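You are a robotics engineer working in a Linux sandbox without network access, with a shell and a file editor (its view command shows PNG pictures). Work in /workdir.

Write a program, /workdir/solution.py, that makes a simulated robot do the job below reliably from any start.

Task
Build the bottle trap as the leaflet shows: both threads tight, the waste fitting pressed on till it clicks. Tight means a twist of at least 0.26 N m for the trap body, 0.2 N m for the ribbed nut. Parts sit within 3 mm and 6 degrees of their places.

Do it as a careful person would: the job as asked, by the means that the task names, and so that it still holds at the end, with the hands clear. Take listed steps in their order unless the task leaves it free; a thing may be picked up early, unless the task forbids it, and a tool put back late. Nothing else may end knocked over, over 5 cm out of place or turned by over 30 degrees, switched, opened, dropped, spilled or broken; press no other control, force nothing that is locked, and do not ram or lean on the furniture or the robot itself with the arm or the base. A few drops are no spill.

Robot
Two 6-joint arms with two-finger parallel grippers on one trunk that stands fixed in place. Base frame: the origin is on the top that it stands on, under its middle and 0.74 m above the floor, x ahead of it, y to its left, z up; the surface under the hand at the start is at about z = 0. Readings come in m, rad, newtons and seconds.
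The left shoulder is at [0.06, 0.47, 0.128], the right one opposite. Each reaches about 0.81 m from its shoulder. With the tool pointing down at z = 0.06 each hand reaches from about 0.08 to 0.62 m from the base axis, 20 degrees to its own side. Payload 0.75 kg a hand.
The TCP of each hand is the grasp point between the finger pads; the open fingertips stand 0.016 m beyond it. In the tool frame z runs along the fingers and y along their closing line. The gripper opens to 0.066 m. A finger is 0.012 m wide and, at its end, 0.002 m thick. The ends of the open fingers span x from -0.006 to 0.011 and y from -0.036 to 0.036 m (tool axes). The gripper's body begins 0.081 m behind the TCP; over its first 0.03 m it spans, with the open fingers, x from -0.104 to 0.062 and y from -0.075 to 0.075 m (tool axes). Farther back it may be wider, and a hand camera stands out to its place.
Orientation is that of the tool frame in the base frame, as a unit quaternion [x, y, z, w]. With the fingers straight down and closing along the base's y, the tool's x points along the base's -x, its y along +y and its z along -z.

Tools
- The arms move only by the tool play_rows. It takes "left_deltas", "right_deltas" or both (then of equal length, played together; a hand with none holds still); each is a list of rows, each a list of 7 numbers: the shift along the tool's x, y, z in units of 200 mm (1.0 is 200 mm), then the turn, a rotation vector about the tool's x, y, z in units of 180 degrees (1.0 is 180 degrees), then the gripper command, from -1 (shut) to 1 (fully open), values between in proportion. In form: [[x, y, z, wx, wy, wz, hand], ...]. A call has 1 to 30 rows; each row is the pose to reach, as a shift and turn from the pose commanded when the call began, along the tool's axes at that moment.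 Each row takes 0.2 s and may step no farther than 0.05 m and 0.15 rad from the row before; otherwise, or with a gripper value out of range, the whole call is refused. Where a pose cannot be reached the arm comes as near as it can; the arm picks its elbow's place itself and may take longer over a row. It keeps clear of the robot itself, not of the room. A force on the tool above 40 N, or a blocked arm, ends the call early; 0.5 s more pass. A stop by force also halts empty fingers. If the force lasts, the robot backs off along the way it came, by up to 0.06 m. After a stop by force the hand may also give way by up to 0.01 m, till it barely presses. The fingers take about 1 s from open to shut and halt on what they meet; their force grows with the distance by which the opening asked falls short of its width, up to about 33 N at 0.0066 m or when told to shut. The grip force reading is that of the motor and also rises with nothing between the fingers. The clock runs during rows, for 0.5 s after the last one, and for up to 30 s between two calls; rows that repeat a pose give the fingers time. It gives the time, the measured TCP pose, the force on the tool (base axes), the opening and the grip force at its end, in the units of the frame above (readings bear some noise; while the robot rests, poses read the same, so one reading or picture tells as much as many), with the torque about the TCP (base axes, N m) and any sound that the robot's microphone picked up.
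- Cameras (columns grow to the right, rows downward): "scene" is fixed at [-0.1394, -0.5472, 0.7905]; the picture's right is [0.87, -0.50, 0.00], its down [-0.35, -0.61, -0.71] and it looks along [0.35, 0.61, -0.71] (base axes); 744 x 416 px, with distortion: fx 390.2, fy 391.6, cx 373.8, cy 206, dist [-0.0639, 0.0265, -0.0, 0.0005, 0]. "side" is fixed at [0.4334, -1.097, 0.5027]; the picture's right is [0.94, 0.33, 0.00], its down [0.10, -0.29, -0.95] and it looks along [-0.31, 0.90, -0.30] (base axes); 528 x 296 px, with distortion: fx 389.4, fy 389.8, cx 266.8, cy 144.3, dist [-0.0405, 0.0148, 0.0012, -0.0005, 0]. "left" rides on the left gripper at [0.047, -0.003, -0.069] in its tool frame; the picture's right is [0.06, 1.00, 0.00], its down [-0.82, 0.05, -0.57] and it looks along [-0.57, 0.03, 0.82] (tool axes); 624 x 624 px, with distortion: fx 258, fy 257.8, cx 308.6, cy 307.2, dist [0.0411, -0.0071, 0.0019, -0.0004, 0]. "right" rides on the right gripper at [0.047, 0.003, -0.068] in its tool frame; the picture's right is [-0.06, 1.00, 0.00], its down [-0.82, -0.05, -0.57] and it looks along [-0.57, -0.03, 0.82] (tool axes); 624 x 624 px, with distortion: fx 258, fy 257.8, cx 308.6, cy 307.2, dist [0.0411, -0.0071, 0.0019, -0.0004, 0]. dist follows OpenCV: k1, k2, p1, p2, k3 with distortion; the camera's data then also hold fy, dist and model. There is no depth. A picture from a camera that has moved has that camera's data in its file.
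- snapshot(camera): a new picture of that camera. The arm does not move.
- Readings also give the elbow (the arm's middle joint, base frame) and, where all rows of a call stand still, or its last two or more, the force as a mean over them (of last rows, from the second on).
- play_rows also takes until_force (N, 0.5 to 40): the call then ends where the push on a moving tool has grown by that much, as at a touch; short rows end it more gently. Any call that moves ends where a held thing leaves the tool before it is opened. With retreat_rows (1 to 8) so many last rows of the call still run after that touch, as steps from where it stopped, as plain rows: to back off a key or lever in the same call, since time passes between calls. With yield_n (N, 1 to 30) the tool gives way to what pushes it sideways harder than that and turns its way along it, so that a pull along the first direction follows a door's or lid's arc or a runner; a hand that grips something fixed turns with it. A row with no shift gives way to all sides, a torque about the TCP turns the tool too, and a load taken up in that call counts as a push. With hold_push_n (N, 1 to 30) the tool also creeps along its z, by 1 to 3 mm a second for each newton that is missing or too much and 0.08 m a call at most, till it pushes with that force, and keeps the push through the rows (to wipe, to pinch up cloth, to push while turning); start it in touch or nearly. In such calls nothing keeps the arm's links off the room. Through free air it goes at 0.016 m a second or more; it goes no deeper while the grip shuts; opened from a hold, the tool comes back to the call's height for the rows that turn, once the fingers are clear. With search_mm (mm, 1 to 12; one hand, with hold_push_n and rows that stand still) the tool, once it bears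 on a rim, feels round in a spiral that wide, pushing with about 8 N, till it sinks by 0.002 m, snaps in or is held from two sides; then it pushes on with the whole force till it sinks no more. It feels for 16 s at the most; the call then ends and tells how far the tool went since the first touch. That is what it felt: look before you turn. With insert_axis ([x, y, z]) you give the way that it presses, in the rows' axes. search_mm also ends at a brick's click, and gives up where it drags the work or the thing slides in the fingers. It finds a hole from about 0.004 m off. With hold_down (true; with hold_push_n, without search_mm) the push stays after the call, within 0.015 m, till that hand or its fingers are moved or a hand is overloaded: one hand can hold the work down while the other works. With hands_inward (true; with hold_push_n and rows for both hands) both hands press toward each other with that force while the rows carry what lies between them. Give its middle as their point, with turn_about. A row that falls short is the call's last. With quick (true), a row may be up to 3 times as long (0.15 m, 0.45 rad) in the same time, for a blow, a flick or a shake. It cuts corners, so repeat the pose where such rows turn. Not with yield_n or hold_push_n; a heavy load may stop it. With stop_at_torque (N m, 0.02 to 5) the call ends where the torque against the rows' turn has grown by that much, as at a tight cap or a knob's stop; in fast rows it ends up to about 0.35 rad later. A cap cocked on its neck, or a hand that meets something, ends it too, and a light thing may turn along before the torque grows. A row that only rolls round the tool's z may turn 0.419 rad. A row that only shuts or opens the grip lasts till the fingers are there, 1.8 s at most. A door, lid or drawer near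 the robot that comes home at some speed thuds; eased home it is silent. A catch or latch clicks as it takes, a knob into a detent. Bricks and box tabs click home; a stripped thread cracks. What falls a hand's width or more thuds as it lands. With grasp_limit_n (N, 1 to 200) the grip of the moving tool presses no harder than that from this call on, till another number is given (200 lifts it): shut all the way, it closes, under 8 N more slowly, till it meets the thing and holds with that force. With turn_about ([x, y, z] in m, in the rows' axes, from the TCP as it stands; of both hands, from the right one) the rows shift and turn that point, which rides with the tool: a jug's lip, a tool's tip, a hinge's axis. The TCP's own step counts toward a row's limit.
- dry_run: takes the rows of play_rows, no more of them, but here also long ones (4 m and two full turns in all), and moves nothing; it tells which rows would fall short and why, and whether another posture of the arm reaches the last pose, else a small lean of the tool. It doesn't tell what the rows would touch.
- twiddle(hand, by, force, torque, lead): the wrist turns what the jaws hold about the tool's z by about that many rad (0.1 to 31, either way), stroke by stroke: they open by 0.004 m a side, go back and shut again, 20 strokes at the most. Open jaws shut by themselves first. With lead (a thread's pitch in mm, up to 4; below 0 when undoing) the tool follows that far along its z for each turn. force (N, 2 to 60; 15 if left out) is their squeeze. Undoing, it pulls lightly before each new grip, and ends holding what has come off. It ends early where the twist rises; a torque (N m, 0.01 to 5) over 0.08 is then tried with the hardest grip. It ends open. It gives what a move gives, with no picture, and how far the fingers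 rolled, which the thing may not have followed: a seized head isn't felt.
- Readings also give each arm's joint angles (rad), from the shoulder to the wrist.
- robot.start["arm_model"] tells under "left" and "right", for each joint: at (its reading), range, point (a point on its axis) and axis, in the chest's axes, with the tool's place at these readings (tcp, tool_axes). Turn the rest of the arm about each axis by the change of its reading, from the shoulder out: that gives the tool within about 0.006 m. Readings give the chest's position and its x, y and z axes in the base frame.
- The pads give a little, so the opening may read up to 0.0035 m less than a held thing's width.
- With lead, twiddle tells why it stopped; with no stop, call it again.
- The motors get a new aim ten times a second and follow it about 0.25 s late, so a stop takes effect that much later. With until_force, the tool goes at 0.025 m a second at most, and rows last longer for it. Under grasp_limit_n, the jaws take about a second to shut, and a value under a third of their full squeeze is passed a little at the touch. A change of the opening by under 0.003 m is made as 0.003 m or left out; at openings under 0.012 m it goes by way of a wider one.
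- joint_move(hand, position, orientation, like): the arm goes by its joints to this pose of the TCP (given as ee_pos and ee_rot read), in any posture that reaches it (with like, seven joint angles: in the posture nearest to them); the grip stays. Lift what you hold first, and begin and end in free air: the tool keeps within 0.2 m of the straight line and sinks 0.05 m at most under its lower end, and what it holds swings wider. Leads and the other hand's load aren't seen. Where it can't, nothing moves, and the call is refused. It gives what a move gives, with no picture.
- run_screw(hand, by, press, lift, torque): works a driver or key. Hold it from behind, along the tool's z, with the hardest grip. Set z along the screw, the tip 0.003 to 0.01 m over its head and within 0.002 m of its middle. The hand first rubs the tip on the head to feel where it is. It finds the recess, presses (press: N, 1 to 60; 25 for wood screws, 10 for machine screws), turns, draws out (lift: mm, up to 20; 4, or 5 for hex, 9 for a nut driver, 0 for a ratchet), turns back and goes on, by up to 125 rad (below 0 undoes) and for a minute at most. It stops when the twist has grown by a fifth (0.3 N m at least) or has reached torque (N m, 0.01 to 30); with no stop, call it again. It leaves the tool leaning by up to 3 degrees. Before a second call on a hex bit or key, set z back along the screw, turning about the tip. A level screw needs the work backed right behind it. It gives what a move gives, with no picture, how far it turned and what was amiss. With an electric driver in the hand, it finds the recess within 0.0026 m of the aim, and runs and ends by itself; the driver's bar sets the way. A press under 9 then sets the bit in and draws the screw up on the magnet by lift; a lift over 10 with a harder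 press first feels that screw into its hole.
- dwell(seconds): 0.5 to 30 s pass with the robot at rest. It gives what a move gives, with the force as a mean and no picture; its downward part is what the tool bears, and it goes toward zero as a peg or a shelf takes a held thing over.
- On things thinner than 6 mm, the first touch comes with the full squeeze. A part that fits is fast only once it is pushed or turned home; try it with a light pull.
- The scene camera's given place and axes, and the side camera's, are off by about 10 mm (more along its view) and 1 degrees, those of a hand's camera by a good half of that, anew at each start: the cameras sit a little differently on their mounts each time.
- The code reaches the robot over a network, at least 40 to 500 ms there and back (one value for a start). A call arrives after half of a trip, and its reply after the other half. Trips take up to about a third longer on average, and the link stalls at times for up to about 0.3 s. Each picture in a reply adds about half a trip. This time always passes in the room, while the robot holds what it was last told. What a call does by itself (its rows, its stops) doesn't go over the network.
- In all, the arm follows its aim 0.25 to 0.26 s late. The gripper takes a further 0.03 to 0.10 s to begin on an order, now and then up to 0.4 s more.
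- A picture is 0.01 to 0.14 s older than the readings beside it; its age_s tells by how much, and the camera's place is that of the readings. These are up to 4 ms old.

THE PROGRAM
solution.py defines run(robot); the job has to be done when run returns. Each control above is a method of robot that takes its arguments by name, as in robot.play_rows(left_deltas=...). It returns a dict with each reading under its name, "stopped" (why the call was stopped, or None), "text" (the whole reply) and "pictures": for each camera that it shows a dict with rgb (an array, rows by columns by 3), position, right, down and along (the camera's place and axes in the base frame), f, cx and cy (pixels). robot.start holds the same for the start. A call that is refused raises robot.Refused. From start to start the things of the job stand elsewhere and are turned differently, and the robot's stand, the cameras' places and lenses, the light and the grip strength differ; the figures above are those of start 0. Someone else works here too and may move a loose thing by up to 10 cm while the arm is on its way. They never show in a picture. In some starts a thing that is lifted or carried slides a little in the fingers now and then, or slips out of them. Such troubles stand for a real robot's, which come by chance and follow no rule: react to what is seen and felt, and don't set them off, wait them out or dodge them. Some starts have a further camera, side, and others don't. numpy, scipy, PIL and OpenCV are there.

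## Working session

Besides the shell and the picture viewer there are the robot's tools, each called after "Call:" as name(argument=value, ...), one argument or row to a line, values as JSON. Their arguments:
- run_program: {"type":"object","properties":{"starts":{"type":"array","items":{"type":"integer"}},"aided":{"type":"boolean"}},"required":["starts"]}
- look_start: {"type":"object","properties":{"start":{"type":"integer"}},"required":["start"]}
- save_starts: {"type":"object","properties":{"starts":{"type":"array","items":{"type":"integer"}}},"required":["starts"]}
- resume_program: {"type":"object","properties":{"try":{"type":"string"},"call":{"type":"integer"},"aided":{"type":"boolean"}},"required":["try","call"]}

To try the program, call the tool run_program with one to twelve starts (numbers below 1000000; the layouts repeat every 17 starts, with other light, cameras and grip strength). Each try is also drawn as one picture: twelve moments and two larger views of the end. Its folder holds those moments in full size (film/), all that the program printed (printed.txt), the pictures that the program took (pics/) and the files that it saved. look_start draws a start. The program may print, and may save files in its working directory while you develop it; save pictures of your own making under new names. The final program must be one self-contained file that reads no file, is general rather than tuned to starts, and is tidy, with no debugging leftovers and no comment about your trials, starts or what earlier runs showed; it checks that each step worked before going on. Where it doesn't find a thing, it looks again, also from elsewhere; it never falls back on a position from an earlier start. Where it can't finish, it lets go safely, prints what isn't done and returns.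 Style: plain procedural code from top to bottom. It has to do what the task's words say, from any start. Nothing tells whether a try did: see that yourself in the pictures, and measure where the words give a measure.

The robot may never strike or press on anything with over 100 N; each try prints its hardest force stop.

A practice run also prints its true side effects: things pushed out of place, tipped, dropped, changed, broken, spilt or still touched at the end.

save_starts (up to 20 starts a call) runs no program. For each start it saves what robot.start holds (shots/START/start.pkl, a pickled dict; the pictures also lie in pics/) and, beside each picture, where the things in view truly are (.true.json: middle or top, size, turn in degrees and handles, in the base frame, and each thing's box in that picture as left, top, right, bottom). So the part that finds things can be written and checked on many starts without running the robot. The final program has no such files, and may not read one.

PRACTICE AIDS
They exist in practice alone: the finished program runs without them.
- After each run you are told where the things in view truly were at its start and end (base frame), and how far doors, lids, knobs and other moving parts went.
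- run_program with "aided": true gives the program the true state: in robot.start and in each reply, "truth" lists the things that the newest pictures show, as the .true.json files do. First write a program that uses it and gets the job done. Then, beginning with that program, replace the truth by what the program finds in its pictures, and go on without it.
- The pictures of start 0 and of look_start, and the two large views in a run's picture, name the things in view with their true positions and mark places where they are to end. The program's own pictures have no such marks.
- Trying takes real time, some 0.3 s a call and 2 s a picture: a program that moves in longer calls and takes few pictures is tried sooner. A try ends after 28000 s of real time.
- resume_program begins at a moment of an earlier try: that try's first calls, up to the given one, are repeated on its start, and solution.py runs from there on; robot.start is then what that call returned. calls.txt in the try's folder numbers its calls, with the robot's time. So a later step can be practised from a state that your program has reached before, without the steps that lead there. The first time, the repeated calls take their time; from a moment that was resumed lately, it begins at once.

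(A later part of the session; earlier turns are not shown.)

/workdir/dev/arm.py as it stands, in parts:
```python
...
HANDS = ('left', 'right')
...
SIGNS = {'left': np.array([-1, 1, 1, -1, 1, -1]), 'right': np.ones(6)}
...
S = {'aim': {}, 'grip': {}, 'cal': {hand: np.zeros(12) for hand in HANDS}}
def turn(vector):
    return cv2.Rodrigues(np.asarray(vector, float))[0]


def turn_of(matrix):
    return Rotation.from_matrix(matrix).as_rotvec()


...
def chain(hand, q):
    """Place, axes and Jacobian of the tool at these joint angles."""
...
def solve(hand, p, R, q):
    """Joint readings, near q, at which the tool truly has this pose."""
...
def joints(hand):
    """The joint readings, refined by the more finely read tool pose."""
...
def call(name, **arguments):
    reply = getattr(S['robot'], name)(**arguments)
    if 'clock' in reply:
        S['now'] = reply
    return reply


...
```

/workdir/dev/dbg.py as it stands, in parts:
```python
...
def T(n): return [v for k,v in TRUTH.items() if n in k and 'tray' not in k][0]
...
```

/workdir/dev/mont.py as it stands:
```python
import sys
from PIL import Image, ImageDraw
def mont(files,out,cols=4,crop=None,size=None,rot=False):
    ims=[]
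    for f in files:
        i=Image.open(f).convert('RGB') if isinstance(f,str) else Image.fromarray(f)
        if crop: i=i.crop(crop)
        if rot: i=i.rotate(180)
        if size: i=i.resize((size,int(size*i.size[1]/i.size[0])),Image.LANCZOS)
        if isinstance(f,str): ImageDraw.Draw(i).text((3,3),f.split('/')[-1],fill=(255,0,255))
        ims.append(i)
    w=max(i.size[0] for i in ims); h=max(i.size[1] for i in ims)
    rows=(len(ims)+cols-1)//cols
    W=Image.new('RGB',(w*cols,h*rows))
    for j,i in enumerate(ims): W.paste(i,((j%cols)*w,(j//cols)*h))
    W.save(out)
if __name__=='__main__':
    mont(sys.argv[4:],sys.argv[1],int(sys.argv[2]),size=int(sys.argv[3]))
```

Call:
run_program(
  starts=[12],
  aided=true,
)

```text
start 12: the program ran to its end; ended at 23 s after 13 calls; force stops 0; side effects: none; picture: runs/013_start12/film.png
truly, at the start (base frame, m): sediment cup middle [0.13, 0.019, 0.024], turned -114.0 degrees; sealing ring middle [0.093, 0.255, 0.014], turned -84.0 degrees; dip tube middle [0.175, 0.189, 0.067], turned -5.0 degrees; rubber washer middle [0.035, -0.174, 0.015], turned -97.0 degrees; waste strainer middle [0.156, -0.267, 0.021], turned 39.0 degrees; trap body middle [0.175, 0.336, 0.031], turned 114.0 degrees; ribbed nut middle [0.035, -0.26, 0.017], turned -97.0 degrees; waste fitting middle [0.119, -0.158, 0.027], turned 124.0 degrees; waste parts tray middle [0.099, -0.227, 0.007], turned -97.0 degrees; trap parts tray middle [0.163, 0.262, 0.009], turned -84.0 degrees; trap leaflet middle [0.449, 0.012, 0.133], turned -89.0 degrees
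truly, at the end (base frame, m): sediment cup middle [0.13, 0.019, 0.024], turned -114.0 degrees; sealing ring middle [0.093, 0.255, 0.014], turned -84.0 degrees; dip tube middle [0.175, 0.189, 0.067], turned -5.0 degrees; rubber washer middle [0.035, -0.174, 0.015], turned -97.0 degrees; waste strainer middle [0.156, -0.267, 0.021], turned 39.0 degrees; trap body middle [0.175, 0.336, 0.031], turned 114.0 degrees; ribbed nut middle [0.035, -0.26, 0.017], turned -97.0 degrees; waste fitting middle [0.119, -0.158, 0.027], turned 124.0 degrees; waste parts tray middle [0.099, -0.227, 0.007], turned -97.0 degrees; trap parts tray middle [0.163, 0.262, 0.009], turned -84.0 degrees
9  right p [ 399.7 -499.5   47.9] z [-32.9  -0.1] q5 -0.06 F [0.6, 0.5, 4.2] T [0.11, 0.28, -0.03] w 0.066 g 0.0 
12  right p [ 399.4 -499.8   46.9] z [-33.   -0.1] q5 -0.06 F [-1.6, -0.2, 4.3] T [0.14, 0.19, 0.0] w 0.05 g 0.0 
16  right p [ 399.3 -499.7   46.5] z [-33.1  -0.2] q5 -0.06 F [-4.2, -0.1, 2.7] T [0.07, 0.06, -0.02] w 0.033 g 0.0 
19  right p [ 399.2 -499.7   46. ] z [-33.1  -0.2] q5 -0.06 F [1.6, 0.3, 2.6] T [-0.06, 0.31, -0.02] w 0.016 g 0.0 
23  right p [ 399.1 -499.7   45.4] z [-33.1  -0.2] q5 -0.06 F [1.3, -0.2, 2.4] T [-0.06, 0.32, -0.01] w 0.0 g 25.6
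```

```bash
cd /workdir; python3 - <<'E'
import pickle,numpy as np,sys,glob,cv2
sys.path.insert(0,'dev')
from mont import mont
L=pickle.load(open(sorted(glob.glob('runs/013*/log.pkl'))[-1],'rb'))
ims=[]
for e in L:
    im=(255*(e['pic']['rgb']/255.)**0.55).astype(np.uint8).copy()
    for k in range(0,624,50):
        for j in range(0,624,50): cv2.circle(im,(k,j),1,(255,0,255),-1)
    ims.append(im)
mont(ims,'pics/a.png',3)
E
```

```text
(no output)
```

View /workdir/pics/a.png

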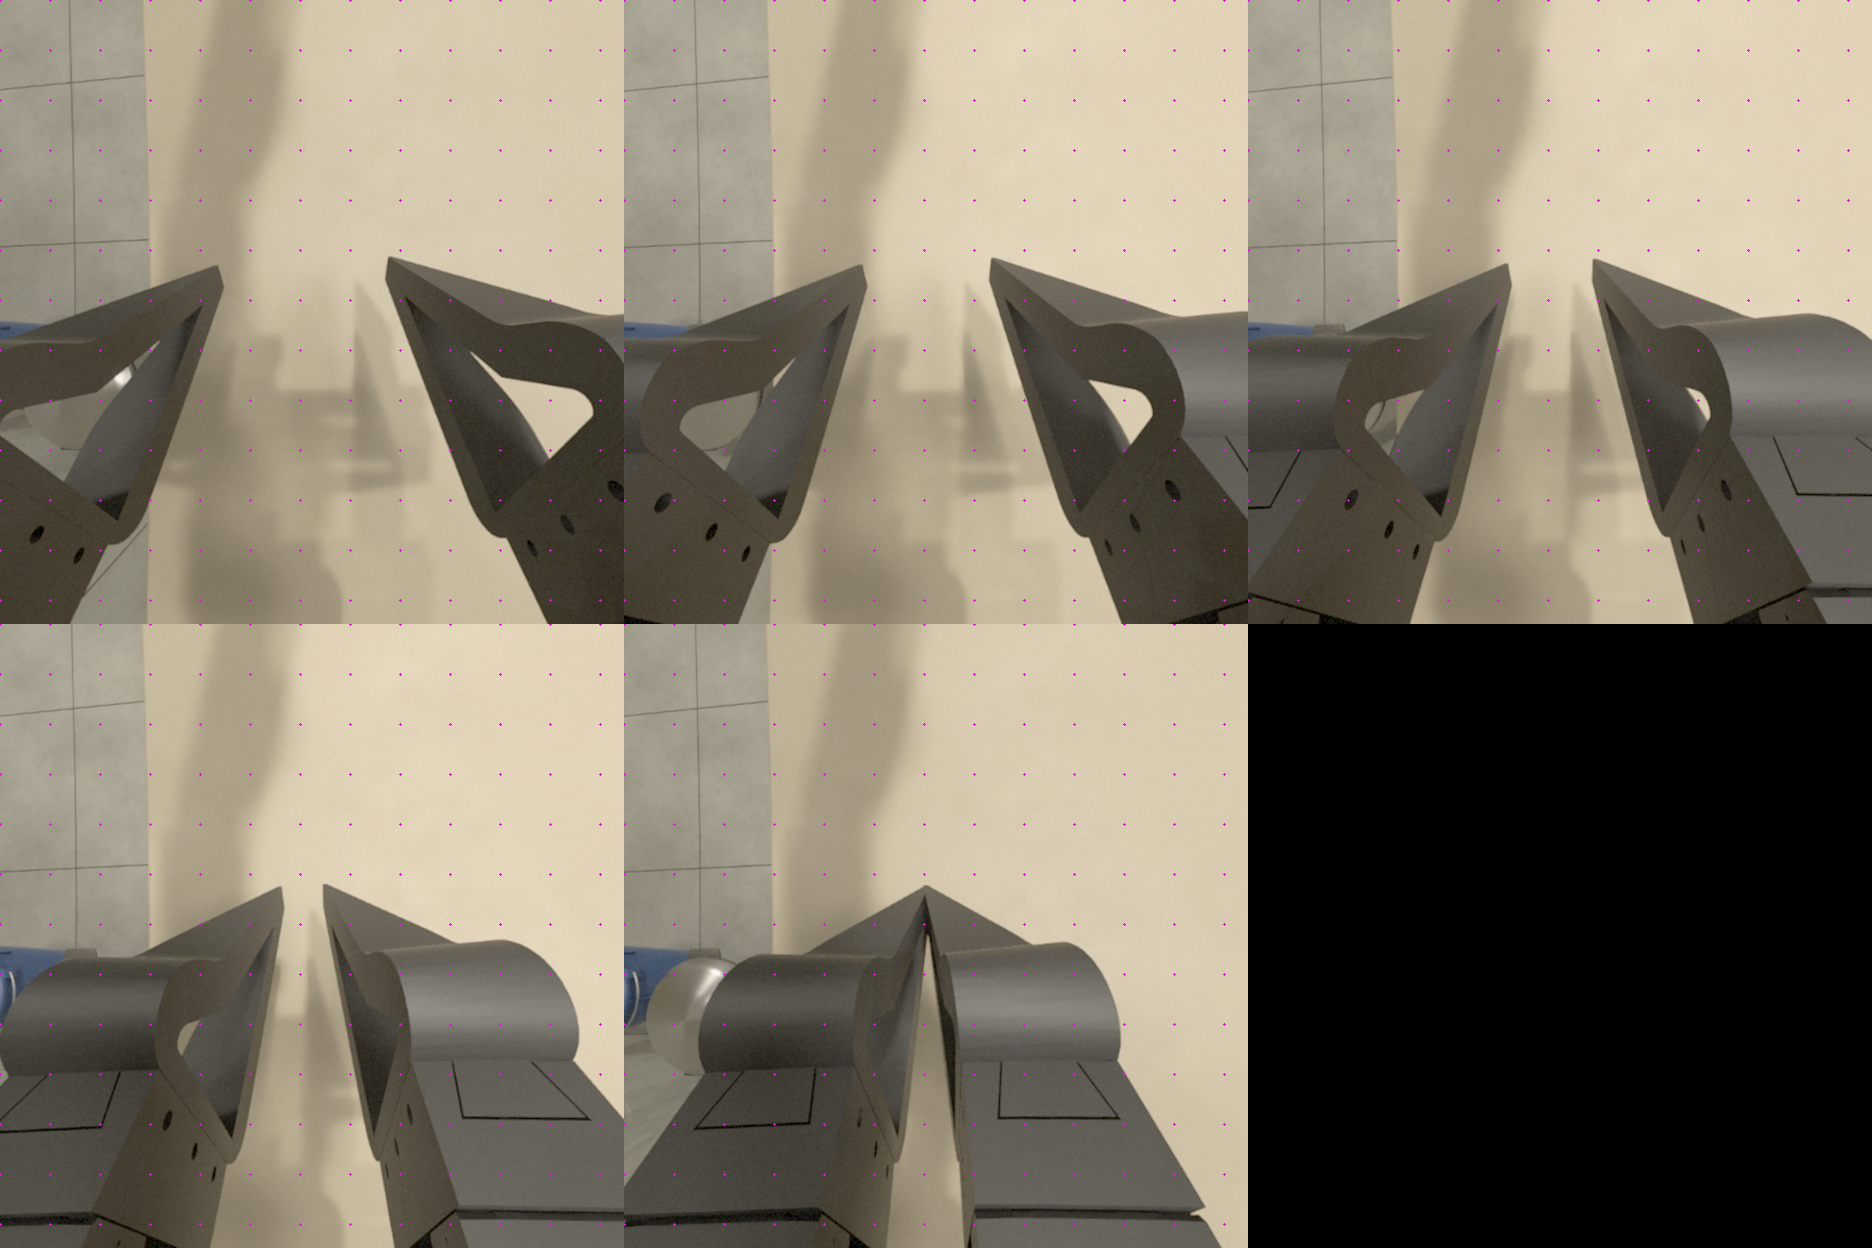

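```bash
cd /workdir; ls runs | tail -12; python3 - <<'E'
import pickle,numpy as np,sys
sys.path.insert(0,'dev')
from arm import *
np.set_printoptions(precision=3,suppress=True,linewidth=200)
for s in (0,3,6,12,13,5,19):
  L=pickle.load(open(f'runs/012_start{s}/log.pkl','rb'))
  for h in HANDS:
    A=[]
    for e in L:
        if e['h']!=h: continue
        p,R,_=chain(e['h'],e['q']); P=e['pic']
        A.append(np.r_[R.T@(P['position']-p)*1000,np.degrees(turn_of(R.T@np.array([P['right'],P['down'],P['along']]).T))])
    print(s,h,np.mean(A,0),np.std(A,0),P['f'],P['cx'],P['cy'],P['dist'])
L=pickle.load(open(f'runs/012_start12/log.pkl','rb'))
import cv2
from mont import mont
ims=[cv2.resize(L[k]['pic']['rgb'][y:y+130,x:x+130],None,fx=6,fy=6,interpolation=cv2.INTER_CUBIC) for k,x,y in [(4,130,0),(5,250,150)]]
mont([L[4]['pic']['rgb'],L[5]['pic']['rgb'],L[17]['pic']['rgb']],'pics/a.png',3)
E
```

```text
010_start1
011_start1
011_start8
012_start0
012_start1
012_start12
012_start13
012_start19
012_start3
012_start5
012_start6
013_start12
0 left [ 47.101  -3.145 -68.648 -28.093 -26.392  83.57 ] [0.362 0.388 0.121 0.074 0.078 0.043] 258.0 308.6 307.2 [ 0.041 -0.007  0.002 -0.     0.   ]
0 right [ 47.052   3.142 -68.591 -26.934 -28.567  90.181] [0.344 0.352 0.177 0.069 0.06  0.039] 258.0 308.6 307.2 [ 0.041 -0.007  0.002 -0.     0.   ]
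3 left [ 47.27   -2.649 -68.64  -28.137 -26.488  83.528] [0.334 0.358 0.186 0.041 0.054 0.045] 258.0 308.6 307.2 [ 0.041 -0.007  0.002 -0.     0.   ]
3 right [ 46.969   2.772 -68.504 -26.858 -28.532  90.193] [0.291 0.349 0.13  0.064 0.055 0.038] 258.0 308.6 307.2 [ 0.041 -0.007  0.002 -0.     0.   ]
6 left [ 47.366  -2.655 -68.635 -28.055 -26.406  83.554] [0.468 0.441 0.219 0.098 0.104 0.044] 258.0 308.6 307.2 [ 0.041 -0.007  0.002 -0.     0.   ]
6 right [ 46.71    2.838 -68.422 -26.966 -28.534  90.208] [0.469 0.418 0.167 0.091 0.081 0.053] 258.0 308.6 307.2 [ 0.041 -0.007  0.002 -0.     0.   ]
12 left [ 47.229  -2.606 -68.625 -28.109 -26.499  83.597] [0.362 0.404 0.122 0.042 0.044 0.037] 258.0 308.6 307.2 [ 0.041 -0.007  0.002 -0.     0.   ]
12 right [ 46.804   2.668 -68.563 -26.865 -28.557  90.262] [0.404 0.317 0.153 0.063 0.084 0.04 ] 258.0 308.6 307.2 [ 0.041 -0.007  0.002 -0.     0.   ]
13 left [ 47.218  -2.59  -68.639 -28.161 -26.486  83.562] [0.358 0.369 0.163 0.088 0.07  0.045] 258.0 308.6 307.2 [ 0.041 -0.007  0.002 -0.     0.   ]
13 right [ 46.837   2.716 -68.538 -26.809 -28.571  90.196] [0.385 0.427 0.191 0.105 0.073 0.053] 258.0 308.6 307.2 [ 0.041 -0.007  0.002 -0.     0.   ]
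5 left [ 47.107  -2.616 -68.653 -28.144 -26.463  83.531] [0.349 0.366 0.174 0.046 0.052 0.033] 258.0 308.6 307.2 [ 0.041 -0.007  0.002 -0.     0.   ]
5 right [ 46.937   2.598 -68.564 -26.837 -28.539  90.196] [0.331 0.323 0.177 0.062 0.047 0.058] 258.0 308.6 307.2 [ 0.041 -0.007  0.002 -0.     0.   ]
19 left [ 46.955  -3.099 -68.592 -28.075 -26.434  83.583] [0.454 0.421 0.242 0.062 0.059 0.027] 258.0 308.6 307.2 [ 0.041 -0.007  0.002 -0.     0.   ]
19 right [ 47.193   3.076 -68.559 -26.925 -28.562  90.254] [0.364 0.378 0.135 0.063 0.041 0.04 ] 258.0 308.6 307.2 [ 0.041 -0.007  0.002 -0.     0.   ]
```

View /workdir/pics/a.png

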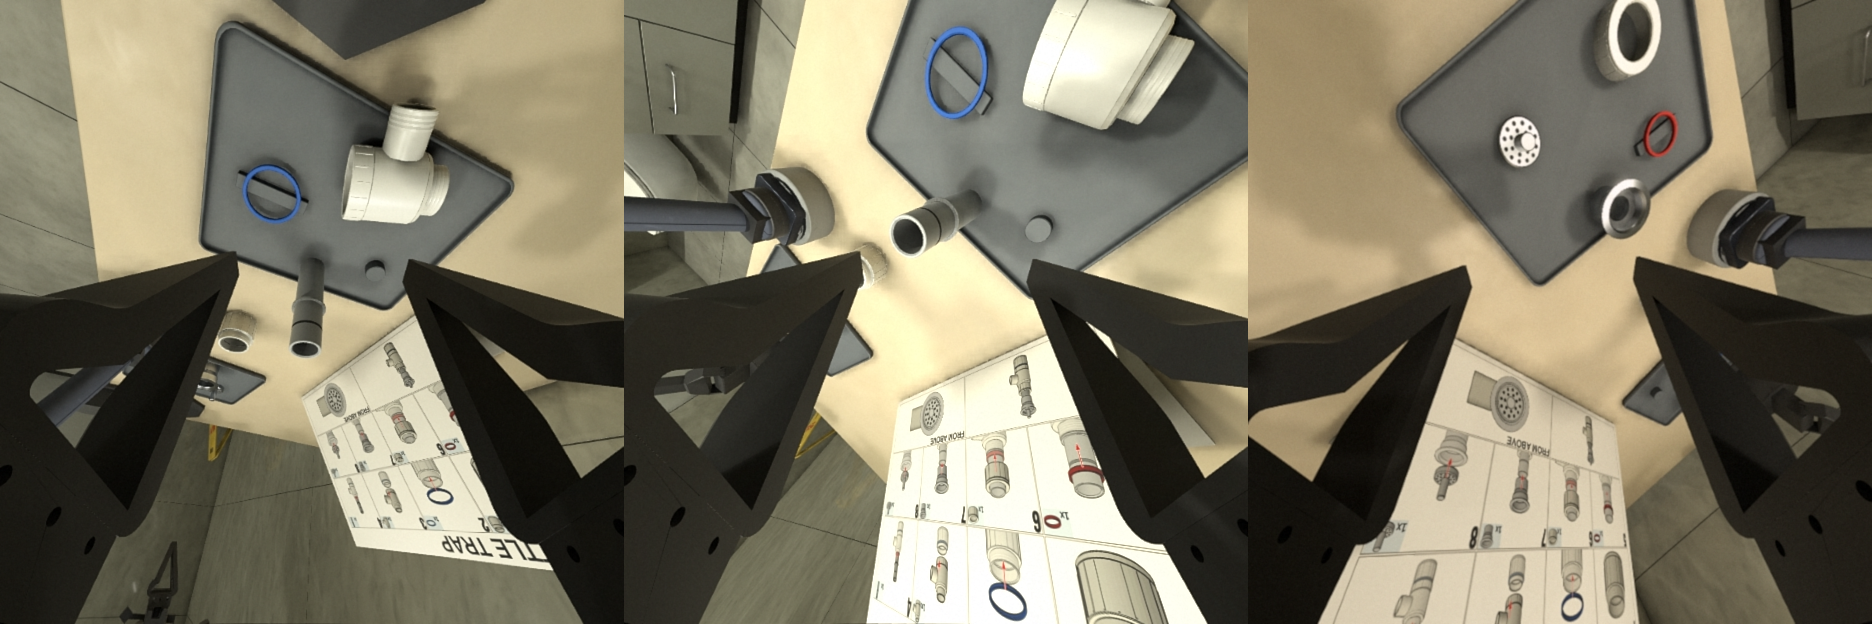

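```bash
cd /workdir; python3 - <<'E'
import pickle,numpy as np,sys
sys.path.insert(0,'dev')
from arm import *
np.set_printoptions(precision=2,suppress=True,linewidth=200)
for s in (3,12):
  L=pickle.load(open(f'runs/012_start{s}/log.pkl','rb'))
  for h in HANDS[:1]:
    for e in L:
        if e['h']!=h: continue
        p,R,_=chain(e['h'],e['q']); P=e['pic']
        m=np.array([0.047,-0.003,-0.0686])
        raw=np.array(e['r'][h+'_joint angles'])[[0,1,3,4,5,6]]*SIGNS[h]
        print(s,h,(P['position']-p-R@m)*1000,(e['r'][h+'_ee_pos']-p)*1000,(e['q']-raw)*1000,np.array(P['position'])*1000, e['r']['chest position'])
print(L[0]['pic']['right'],L[0]['r']['left_ee_rot'],L[0]['r']['left_ee_pos'])
E
```

```text
3 left [ 0.52  0.68 -0.11] [ 0.02 -0.02 -0.05] [-0.06  0.18  0.05 -0.13 -0.34  0.14] [122.4 274.3 350.1] [0.0, 0.0001, 0.1279]
3 left [ 0.45  0.37 -0.19] [ 0.03 -0.05  0.12] [ 0.1  -0.54 -1.1   0.11 -0.22  0.01] [181.5 252.2 328.9] [0.0, 0.0001, 0.1279]
3 left [0.19 0.75 0.01] [ 0.02  0.02 -0.07] [0.13 0.62 0.81 0.22 0.27 0.02] [ 95.6 217.8 328.8] [0.0, 0.0001, 0.1279]
3 left [0.16 0.17 0.13] [ 0.12 -0.04 -0.02] [ 0.76  0.67  0.06  0.17 -0.04 -0.15] [165.9 166.3 275. ] [0.0, 0.0001, 0.1279]
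3 left [0.43 0.58 0.24] [-0.05  0.01  0.01] [ 0.03 -0.07  0.02 -0.05  0.13 -0.14] [ 93.2 386.9 254.2] [0.0, 0.0001, 0.1279]
3 left [ 0.25  0.58 -0.09] [-0.01 -0.02 -0.08] [ 0.27  0.37  0.33 -0.19 -0.39 -0.29] [216.1 303.4 272.5] [0.0, 0.0001, 0.1279]
3 left [0.39 0.6  0.08] [-0.02  0.08  0.07] [-0.03 -0.42 -0.03 -0.03  0.5  -0.03] [ 44.9 295.2 270.9] [0.0, 0.0001, 0.1279]
3 left [ 0.31  0.61 -0.12] [-0.04  0.03 -0.05] [-0.02  0.3   0.54  0.22  0.18 -0.32] [143.1 211.6 321.4] [0.0, 0.0001, 0.1279]
3 left [0.38 0.6  0.13] [ 0.01  0.05 -0.02] [ 0.61 -0.19  0.05  0.24 -0.14 -0.37] [135.8 105.1 269.4] [0.0, 0.0001, 0.1279]
3 left [0.23 0.53 0.31] [-0.01 -0.    0.02] [-0.07 -0.08  0.01 -0.06  0.14 -0.08] [104.8  26.8 249.2] [0.0, 0.0001, 0.1279]
3 left [0.53 0.51 0.04] [ 0.01 -0.08  0.04] [ 0.11  0.03 -0.33 -0.31  0.03 -0.16] [195.8  50.2 248.2] [0.0, 0.0001, 0.1279]
3 left [ 0.44  0.44 -0.07] [ 0.05  0.06 -0.06] [ 1.18  0.32  0.52  0.43  0.06 -0.25] [133.4  41.6 242.5] [0.0, 0.0001, 0.1279]
12 left [0.5  0.45 0.11] [-0.02  0.07 -0.06] [-0.01 -0.25  0.37 -0.08  0.03  0.04] [122.2 275.  351.7] [0.0001, -0.0, 0.1281]
12 left [0.17 0.39 0.08] [-0.09 -0.08 -0.05] [-0.72  0.26 -0.06 -0.83 -0.47  0.03] [182.8 251.4 329.2] [0.0001, -0.0, 0.1281]
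12 left [ 0.22  0.69 -0.02] [0.06 0.01 0.07] [ 0.74 -0.03 -0.18  0.27  0.32 -0.36] [ 94.7 217.5 327.8] [0.0001, -0.0, 0.1281]
12 left [ 0.14  0.48 -0.11] [ 0.02 -0.02 -0.05] [ 0.14  0.37  0.25  0.08 -0.12 -0.04] [165.7 166.6 274.8] [0.0001, -0.0, 0.1281]
12 left [ 0.59  0.38 -0.2 ] [-0.1   0.07 -0.04] [-0.27 -0.45  0.34 -0.48  0.11 -0.02] [ 93.8 387.2 253.2] [0.0001, -0.0, 0.1281]
12 left [ 0.42  0.62 -0.06] [-0.01  0.05  0.16] [ 0.46 -1.03 -0.74 -0.09  0.27 -0.35] [213.2 303.7 273.6] [0.0001, -0.0, 0.1281]
12 left [0.25 0.68 0.09] [ 0.09 -0.08 -0.04] [ 0.64  0.3  -0.05  0.57 -0.27 -0.21] [ 44.7 294.6 270. ] [0.0001, -0.0, 0.1281]
12 left [0.57 0.77 0.15] [-0.04 -0.06 -0.06] [-0.43  0.63  0.22 -0.74 -0.21  0.21] [144.2 212.1 322.7] [0.0001, -0.0, 0.1281]
12 left [ 0.47  0.57 -0.14] [ 0.1  -0.06  0.04] [ 0.88 -0.38 -0.79  0.51 -0.44  0.07] [138.4 105.8 268.3] [0.0001, -0.0, 0.1281]
12 left [0.08 0.33 0.16] [-0.    0.03  0.1 ] [-0.1  -0.94 -0.38  0.19  0.35  0.15] [103.1  25.7 248.2] [0.0001, -0.0, 0.1281]
12 left [0.58 0.39 0.11] [-0.1   0.05 -0.03] [-0.82  0.17  0.55 -0.77  0.3  -0.1 ] [194.4  50.6 246.9] [0.0001, -0.0, 0.1281]
12 left [ 0.82  0.57 -0.08] [-0.02 -0.11  0.  ] [-0.45  0.27 -0.45 -0.3  -0.37 -0.1 ] [135.6  41.8 242.8] [0.0001, -0.0, 0.1281]
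[ 0.93  0.37 -0.  ] [0.587, 0.81, -0.001, 0.001] [0.1392, 0.2308, 0.283]
```

```bash
cd /workdir; python3 - <<'E'
import pickle,numpy as np,sys,glob,cv2
sys.path.insert(0,'dev')
from mont import mont
from PIL import Image
f=sorted(glob.glob('runs/004_start1/pics/*.png'))[4:]
ims=[(255*(np.array(Image.open(x).convert('RGB'))/255.)**0.7).astype(np.uint8)[::-1,::-1].copy() for x in f[:4]]
ims=[cv2.resize(i[150:624,80:554],None,fx=2,fy=2,interpolation=cv2.INTER_CUBIC) for i in ims]
mont(ims,'pics/a.png',2)
E
```

```text
(no output)
```

View /workdir/pics/a.png

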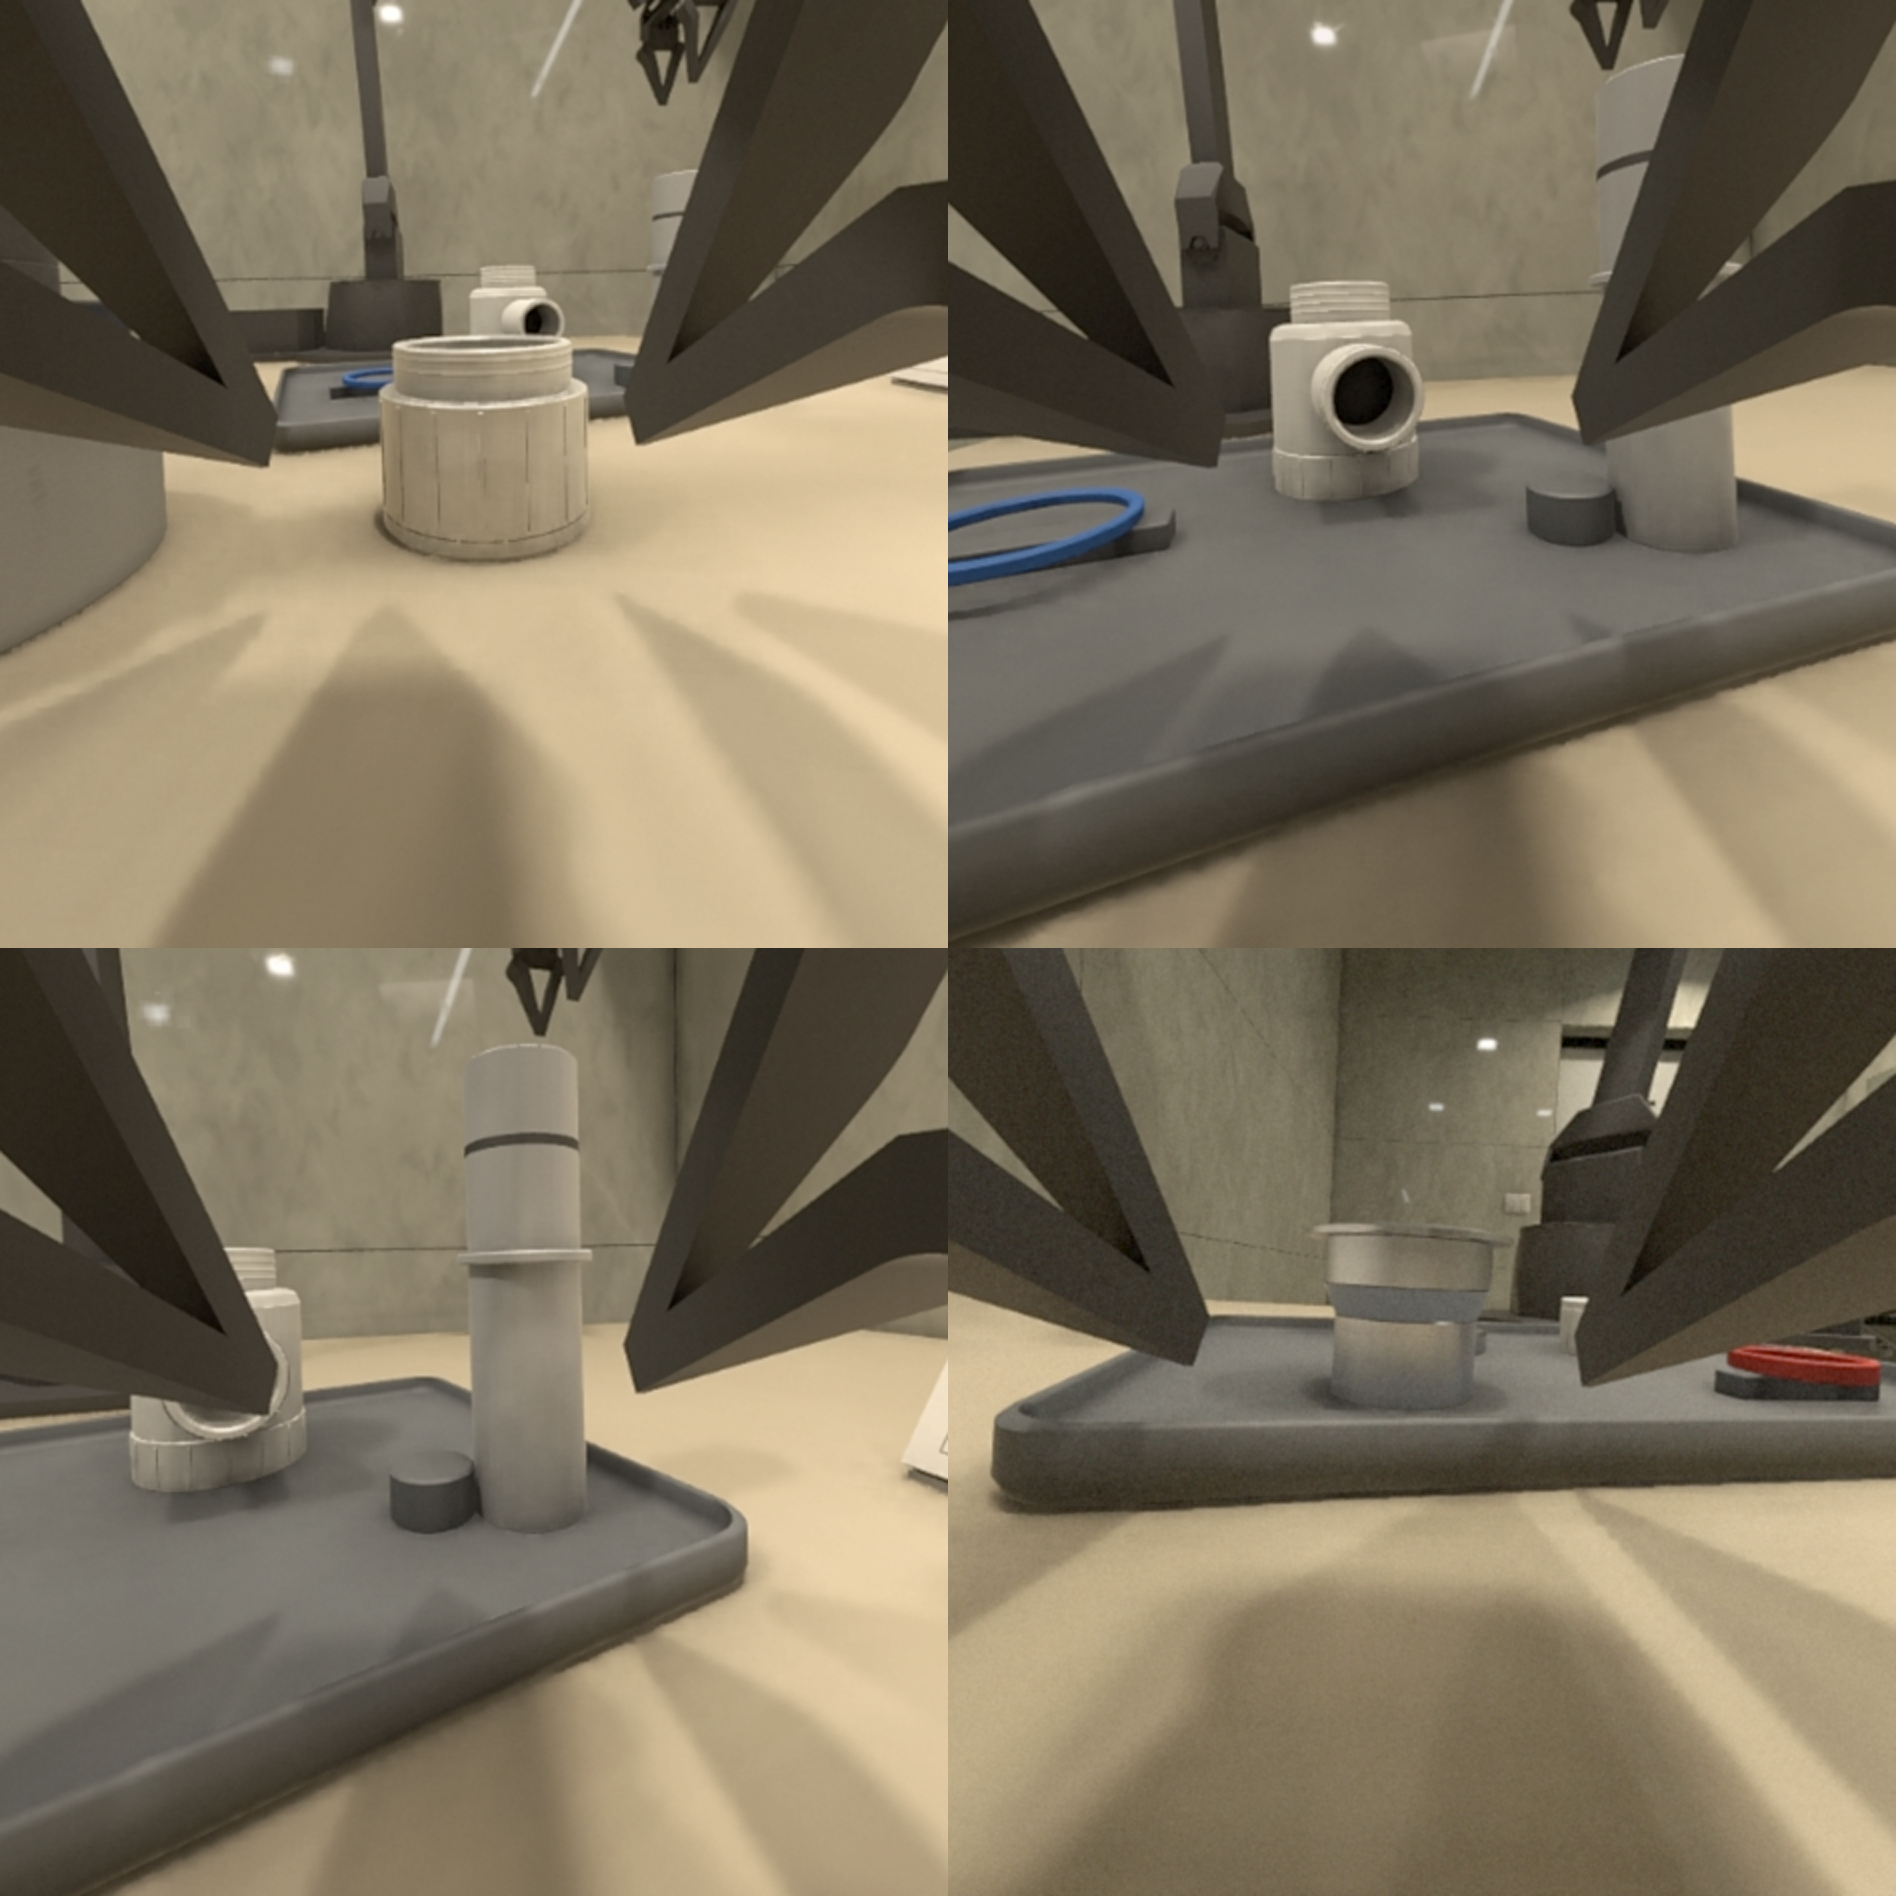

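```bash
cd /workdir; cat > dev/eye.py <<'E'


# ---------------------------------------------------------------- the hand cameras

def frame(p, R=np.eye(3)):
    T = np.eye(4)
    T[:3, :3], T[:3, 3] = R, p
    return T


def carry(T, points):
    return points @ T[:3, :3].T + T[:3, 3]


def learn_mounts(start):
    S['mount'] = {}
    for hand in HANDS:
        picture = start['pictures'][hand]
        axes = np.array([picture['right'], picture['down'], picture['along']]).T
        given = frame(picture['position'], Rotation.from_matrix(axes).as_matrix())
        S['mount'][hand] = np.linalg.inv(frame(*chain(hand, joints(hand))[:2])) @ given


def mount(hand):
    """The camera in the tool's frame."""
    T, cal = S['mount'][hand], S['cal'][hand]
    return frame(T[:3, 3] + cal[6:9], turn(cal[9:12]) @ T[:3, :3])


def tool(view):
    return frame(*chain(view['hand'], view['q'] + S['cal'][view['hand']][:6])[:2])


def camera(view):
    return tool(view) @ mount(view['hand'])


def make_view(hand, picture, q, width):
    lens = (picture['f'], picture.get('fy', picture['f']), picture['cx'], picture['cy'], picture.get('dist', np.zeros(5)))
    return {'hand': hand, 'q': q, 'width': width, 'lens': lens, 'rgb': picture['rgb']}


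def look(hand):
    call('dwell', seconds=1.0)
    picture = call('snapshot', camera=hand)['pictures'][hand]
    return make_view(hand, picture, joints(hand), S['now'][hand + '_grip_width'])


def project(view, points):
    """Pixels of points given in the camera's frame."""
    fx, fy, cx, cy, (k1, k2, p1, p2, _) = view['lens']
    depth = np.maximum(points[..., 2], 1e-3)
    x, y = points[..., 0] / depth, points[..., 1] / depth
    r2 = np.minimum(x * x + y * y, 4.0)
    k = 1 + k1 * r2 + k2 * r2 * r2
    return np.stack([fx * (x * k + 2 * p1 * x * y + p2 * (r2 + 2 * x * x)) + cx,
                     fy * (y * k + p1 * (r2 + 2 * y * y) + 2 * p2 * x * y) + cy], -1)


def sample(image, pixels):
    pixels = np.clip(pixels, -10, 2000).astype(np.float32)
    return cv2.remap(image, pixels[..., 0], pixels[..., 1], cv2.INTER_LINEAR)


def normals(view, points, tangents):
    """Pixels of edge points, and the edges' normals in the picture."""
    pixels = project(view, points)
    along = project(view, points + 1e-4 * tangents) - pixels
    along /= np.linalg.norm(along, axis=-1, keepdims=True) + 1e-12
    return pixels, np.stack([-along[..., 1], along[..., 0]], -1)


def seek_edges(view, pixels, across, reach, polarity):
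    """How far along its normal each point's edge lies, and how distinct it is (0 to 1)."""
    if 'smooth' not in view:
        view['smooth'] = cv2.GaussianBlur(view['rgb'].astype(np.float32), (0, 0), 0.6)
    step = 0.5 if reach < 8 else 1.0
    offsets = np.arange(-reach - 2 * step, reach + 2.1 * step, step)
    grid = pixels[:, None] + offsets[:, None] * across[:, None]
    along = (across[:, ::-1] * [1, -1])[:, None]
    profile = sum(sample(view['smooth'], grid + k * along) for k in (-1.2, 0, 1.2)) / 3
    slope = (profile[:, 2:] - profile[:, :-2]) / (2 * step)
    slope = polarity * slope.mean(-1) if polarity else np.sqrt((slope ** 2).mean(-1))
    before, middle, after = slope[:, :-2], slope[:, 1:-1], slope[:, 2:]
    contrast = middle / (profile[:, 2:-2].mean(-1) + 40)
    merit = np.sqrt(np.maximum(contrast, 0)) * (middle >= before) * (middle > after) / (1 + (offsets[2:-2] / reach) ** 2)
    best = np.arange(len(pixels)), merit.argmax(1)
    bend = np.maximum(2 * middle[best] - before[best] - after[best], 1e-6)
    shift = offsets[2:-2][best[1]] + step * np.clip(0.5 * (after[best] - before[best]) / bend, -0.5, 0.5)
    clear = (merit[best] > 0) * contrast[best] ** 2
    return shift, clear / (clear + (0.08 if polarity else 0.03) ** 2)


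def fit(x, spread, staged, outlines, reaches, centre=None):
    """Adjust x until the outlines lie on the edges in the pictures.

    staged(x) gives, for each sighting, the thing's pose in the camera's frame; outlines(poses) gives its view, edge
    points, their tangents and their polarity. Returns x and, for each sighting, the share of its outline that was found.
    """
    centre = x.copy() if centre is None else centre
    for reach in reaches:
        poses = staged(x)
        found = []
        for T, (view, points, tangents, polarity) in zip(poses, outlines(poses)):
            if len(points) < 6:
                found.append(None)
                continue
            pixels, across = normals(view, carry(T, points), tangents @ T[:3, :3].T)
            shift, clear = seek_edges(view, pixels, across, reach, polarity)
            found.append((view, points, across, (pixels * across).sum(1) + shift, clear))
        nudged = [staged(x + 1e-5 * unit) for unit in np.eye(len(x))]
        rates = [np.array([(moved[k] - T)[:3] for moved in nudged]) / 1e-5 for k, T in enumerate(poses)]
        for scale in np.geomspace(reach / 2, max(0.6, reach / 8), 4):
            H, g, shares = np.diag(spread ** -2.0), (centre - x) / spread ** 2, []
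            for T, rate, match in zip(staged(x), rates, found):
                if match is None:
                    shares.append(0.0)
                    continue
                view, points, across, goal, clear = match
                seen = carry(T, points)
                miss = goal - (project(view, seen) * across).sum(1)
                pull = np.c_[across, -(across * seen[:, :2]).sum(1) / seen[:, 2]] * view['lens'][0] / seen[:, 2:]
                J = (pull[:, :, None] * np.c_[points, np.ones(len(points))][:, None]).reshape(-1, 12) @ rate.reshape(-1, 12).T
                weight = clear / (1 + (miss / scale) ** 2) ** 2
                trust = weight / (scale ** 2 * (2 + len(points) / 60))
                H, g = H + J.T @ (J * trust[:, None]), g + J.T @ (miss * trust)
                shares.append(float(np.mean(clear / (1 + (miss / 1.2) ** 4))))
            x = x + np.linalg.solve(H, g)
    return x, shares
E
cat > dev/f1.py <<'E'
exec(open('/workdir/dev/arm.py').read()+open('/workdir/dev/eye.py').read())
import pickle
from scipy.optimize import least_squares
np.set_printoptions(precision=2,suppress=True,linewidth=200)
L=pickle.load(open('/workdir/runs/013_start12/log.pkl','rb'))
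V=[make_view('right',e['pic'],e['q'],e['r']['right_grip_width']) for e in L]
W=[0.066,0.05,0.033,0.016,0]
obs={'A':[((217,265),(389,257)),((238,265),(368,258)),((260,263),(345,259)),((281,262),(324,260)),((301,261),(304,261))],
'B':[((223,287),(386,280)),((243,286),(366,280)),((263,285),(344,281)),((284,284),(324,282)),None],
'E':[((118,520),(497,512)),((154,518),(456,512)),((193,516),(415,513)),((231,514),(374,513)),((270,513),(335,512))],
'C':[((139,512),(472,505)),((173,510),(437,505)),((207,508),(400,505)),((241,506),(365,505)),None],
'N':[((20,338),(590,316)),((60,337),(548,316)),((103,333),(505,317)),((148,329),(459,318)),((187,328),(410,320))],
'U':[(None,None),(None,None),(None,(575,318)),((60,333),(510,318)),((115,333),(445,320))],
'V':[(None,None),(None,None),(None,None),((2,410),(578,405)),((77,420),(495,410))],
'F':[((107,545),(507,538)),((146,543),(466,538)),((186,541),(423,538)),((226,539),(380,538)),None],
'G':[((69,622),(548,622)),((118,622),(495,622)),((167,622),(441,622)),((215,622),(388,622)),((262,622),(337,622))],
'H':[(None,None),((0,0),(0,0)),(None,None),(None,None),((0,545),(580,583))]}
del obs['H']
M=frame([0.047,0.003,-0.0686],turn(np.radians([-26.87,-28.56,90.23])))
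keys=list(obs)
def res(x):
    T=np.linalg.inv(frame(M[:3,3]+x[:3],turn(x[3:6])@M[:3,:3])); r=[x[0]/1e-4,x[2]/1e-4,x[4]/1e-4]
    for k,n in enumerate(keys):
        P=x[6+3*k:9+3*k]
        for w,o in zip(W,obs[n]):
            if o is None: continue
            for s,u in zip((-1,1),o):
                if u is None: continue
                r+=list((project(V[0],carry(T,np.array([P[0],s*(P[1]+w/2),P[2]])))-u)*(1 if n in 'ABE' else 0.3))
    return np.array(r)
s=least_squares(res,np.r_[np.zeros(6),np.tile([0,0.002,-0.02],len(keys))])
print(s.x[:3]*1000,np.degrees(s.x[3:6]),np.std(s.fun))
for k,n in enumerate(keys): print(n,s.x[6+3*k:9+3*k]*1000)
E
python3 dev/f1.py
```

```text
[-0.    1.94 -0.  ] [ 0.2  -0.   -0.45] 0.7332391076969057
A [ 3.95  0.38 24.1 ]
B [-5.03 -0.01 22.58]
E [-21.4    7.11 -47.62]
C [-27.24   6.26 -44.47]
N [ 13.37  24.03 -26.9 ]
U [ 24.62  22.2  -40.98]
V [ 19.63  24.79 -50.27]
F [-23.57   7.91 -51.07]
G [-21.41   6.36 -61.76]
```

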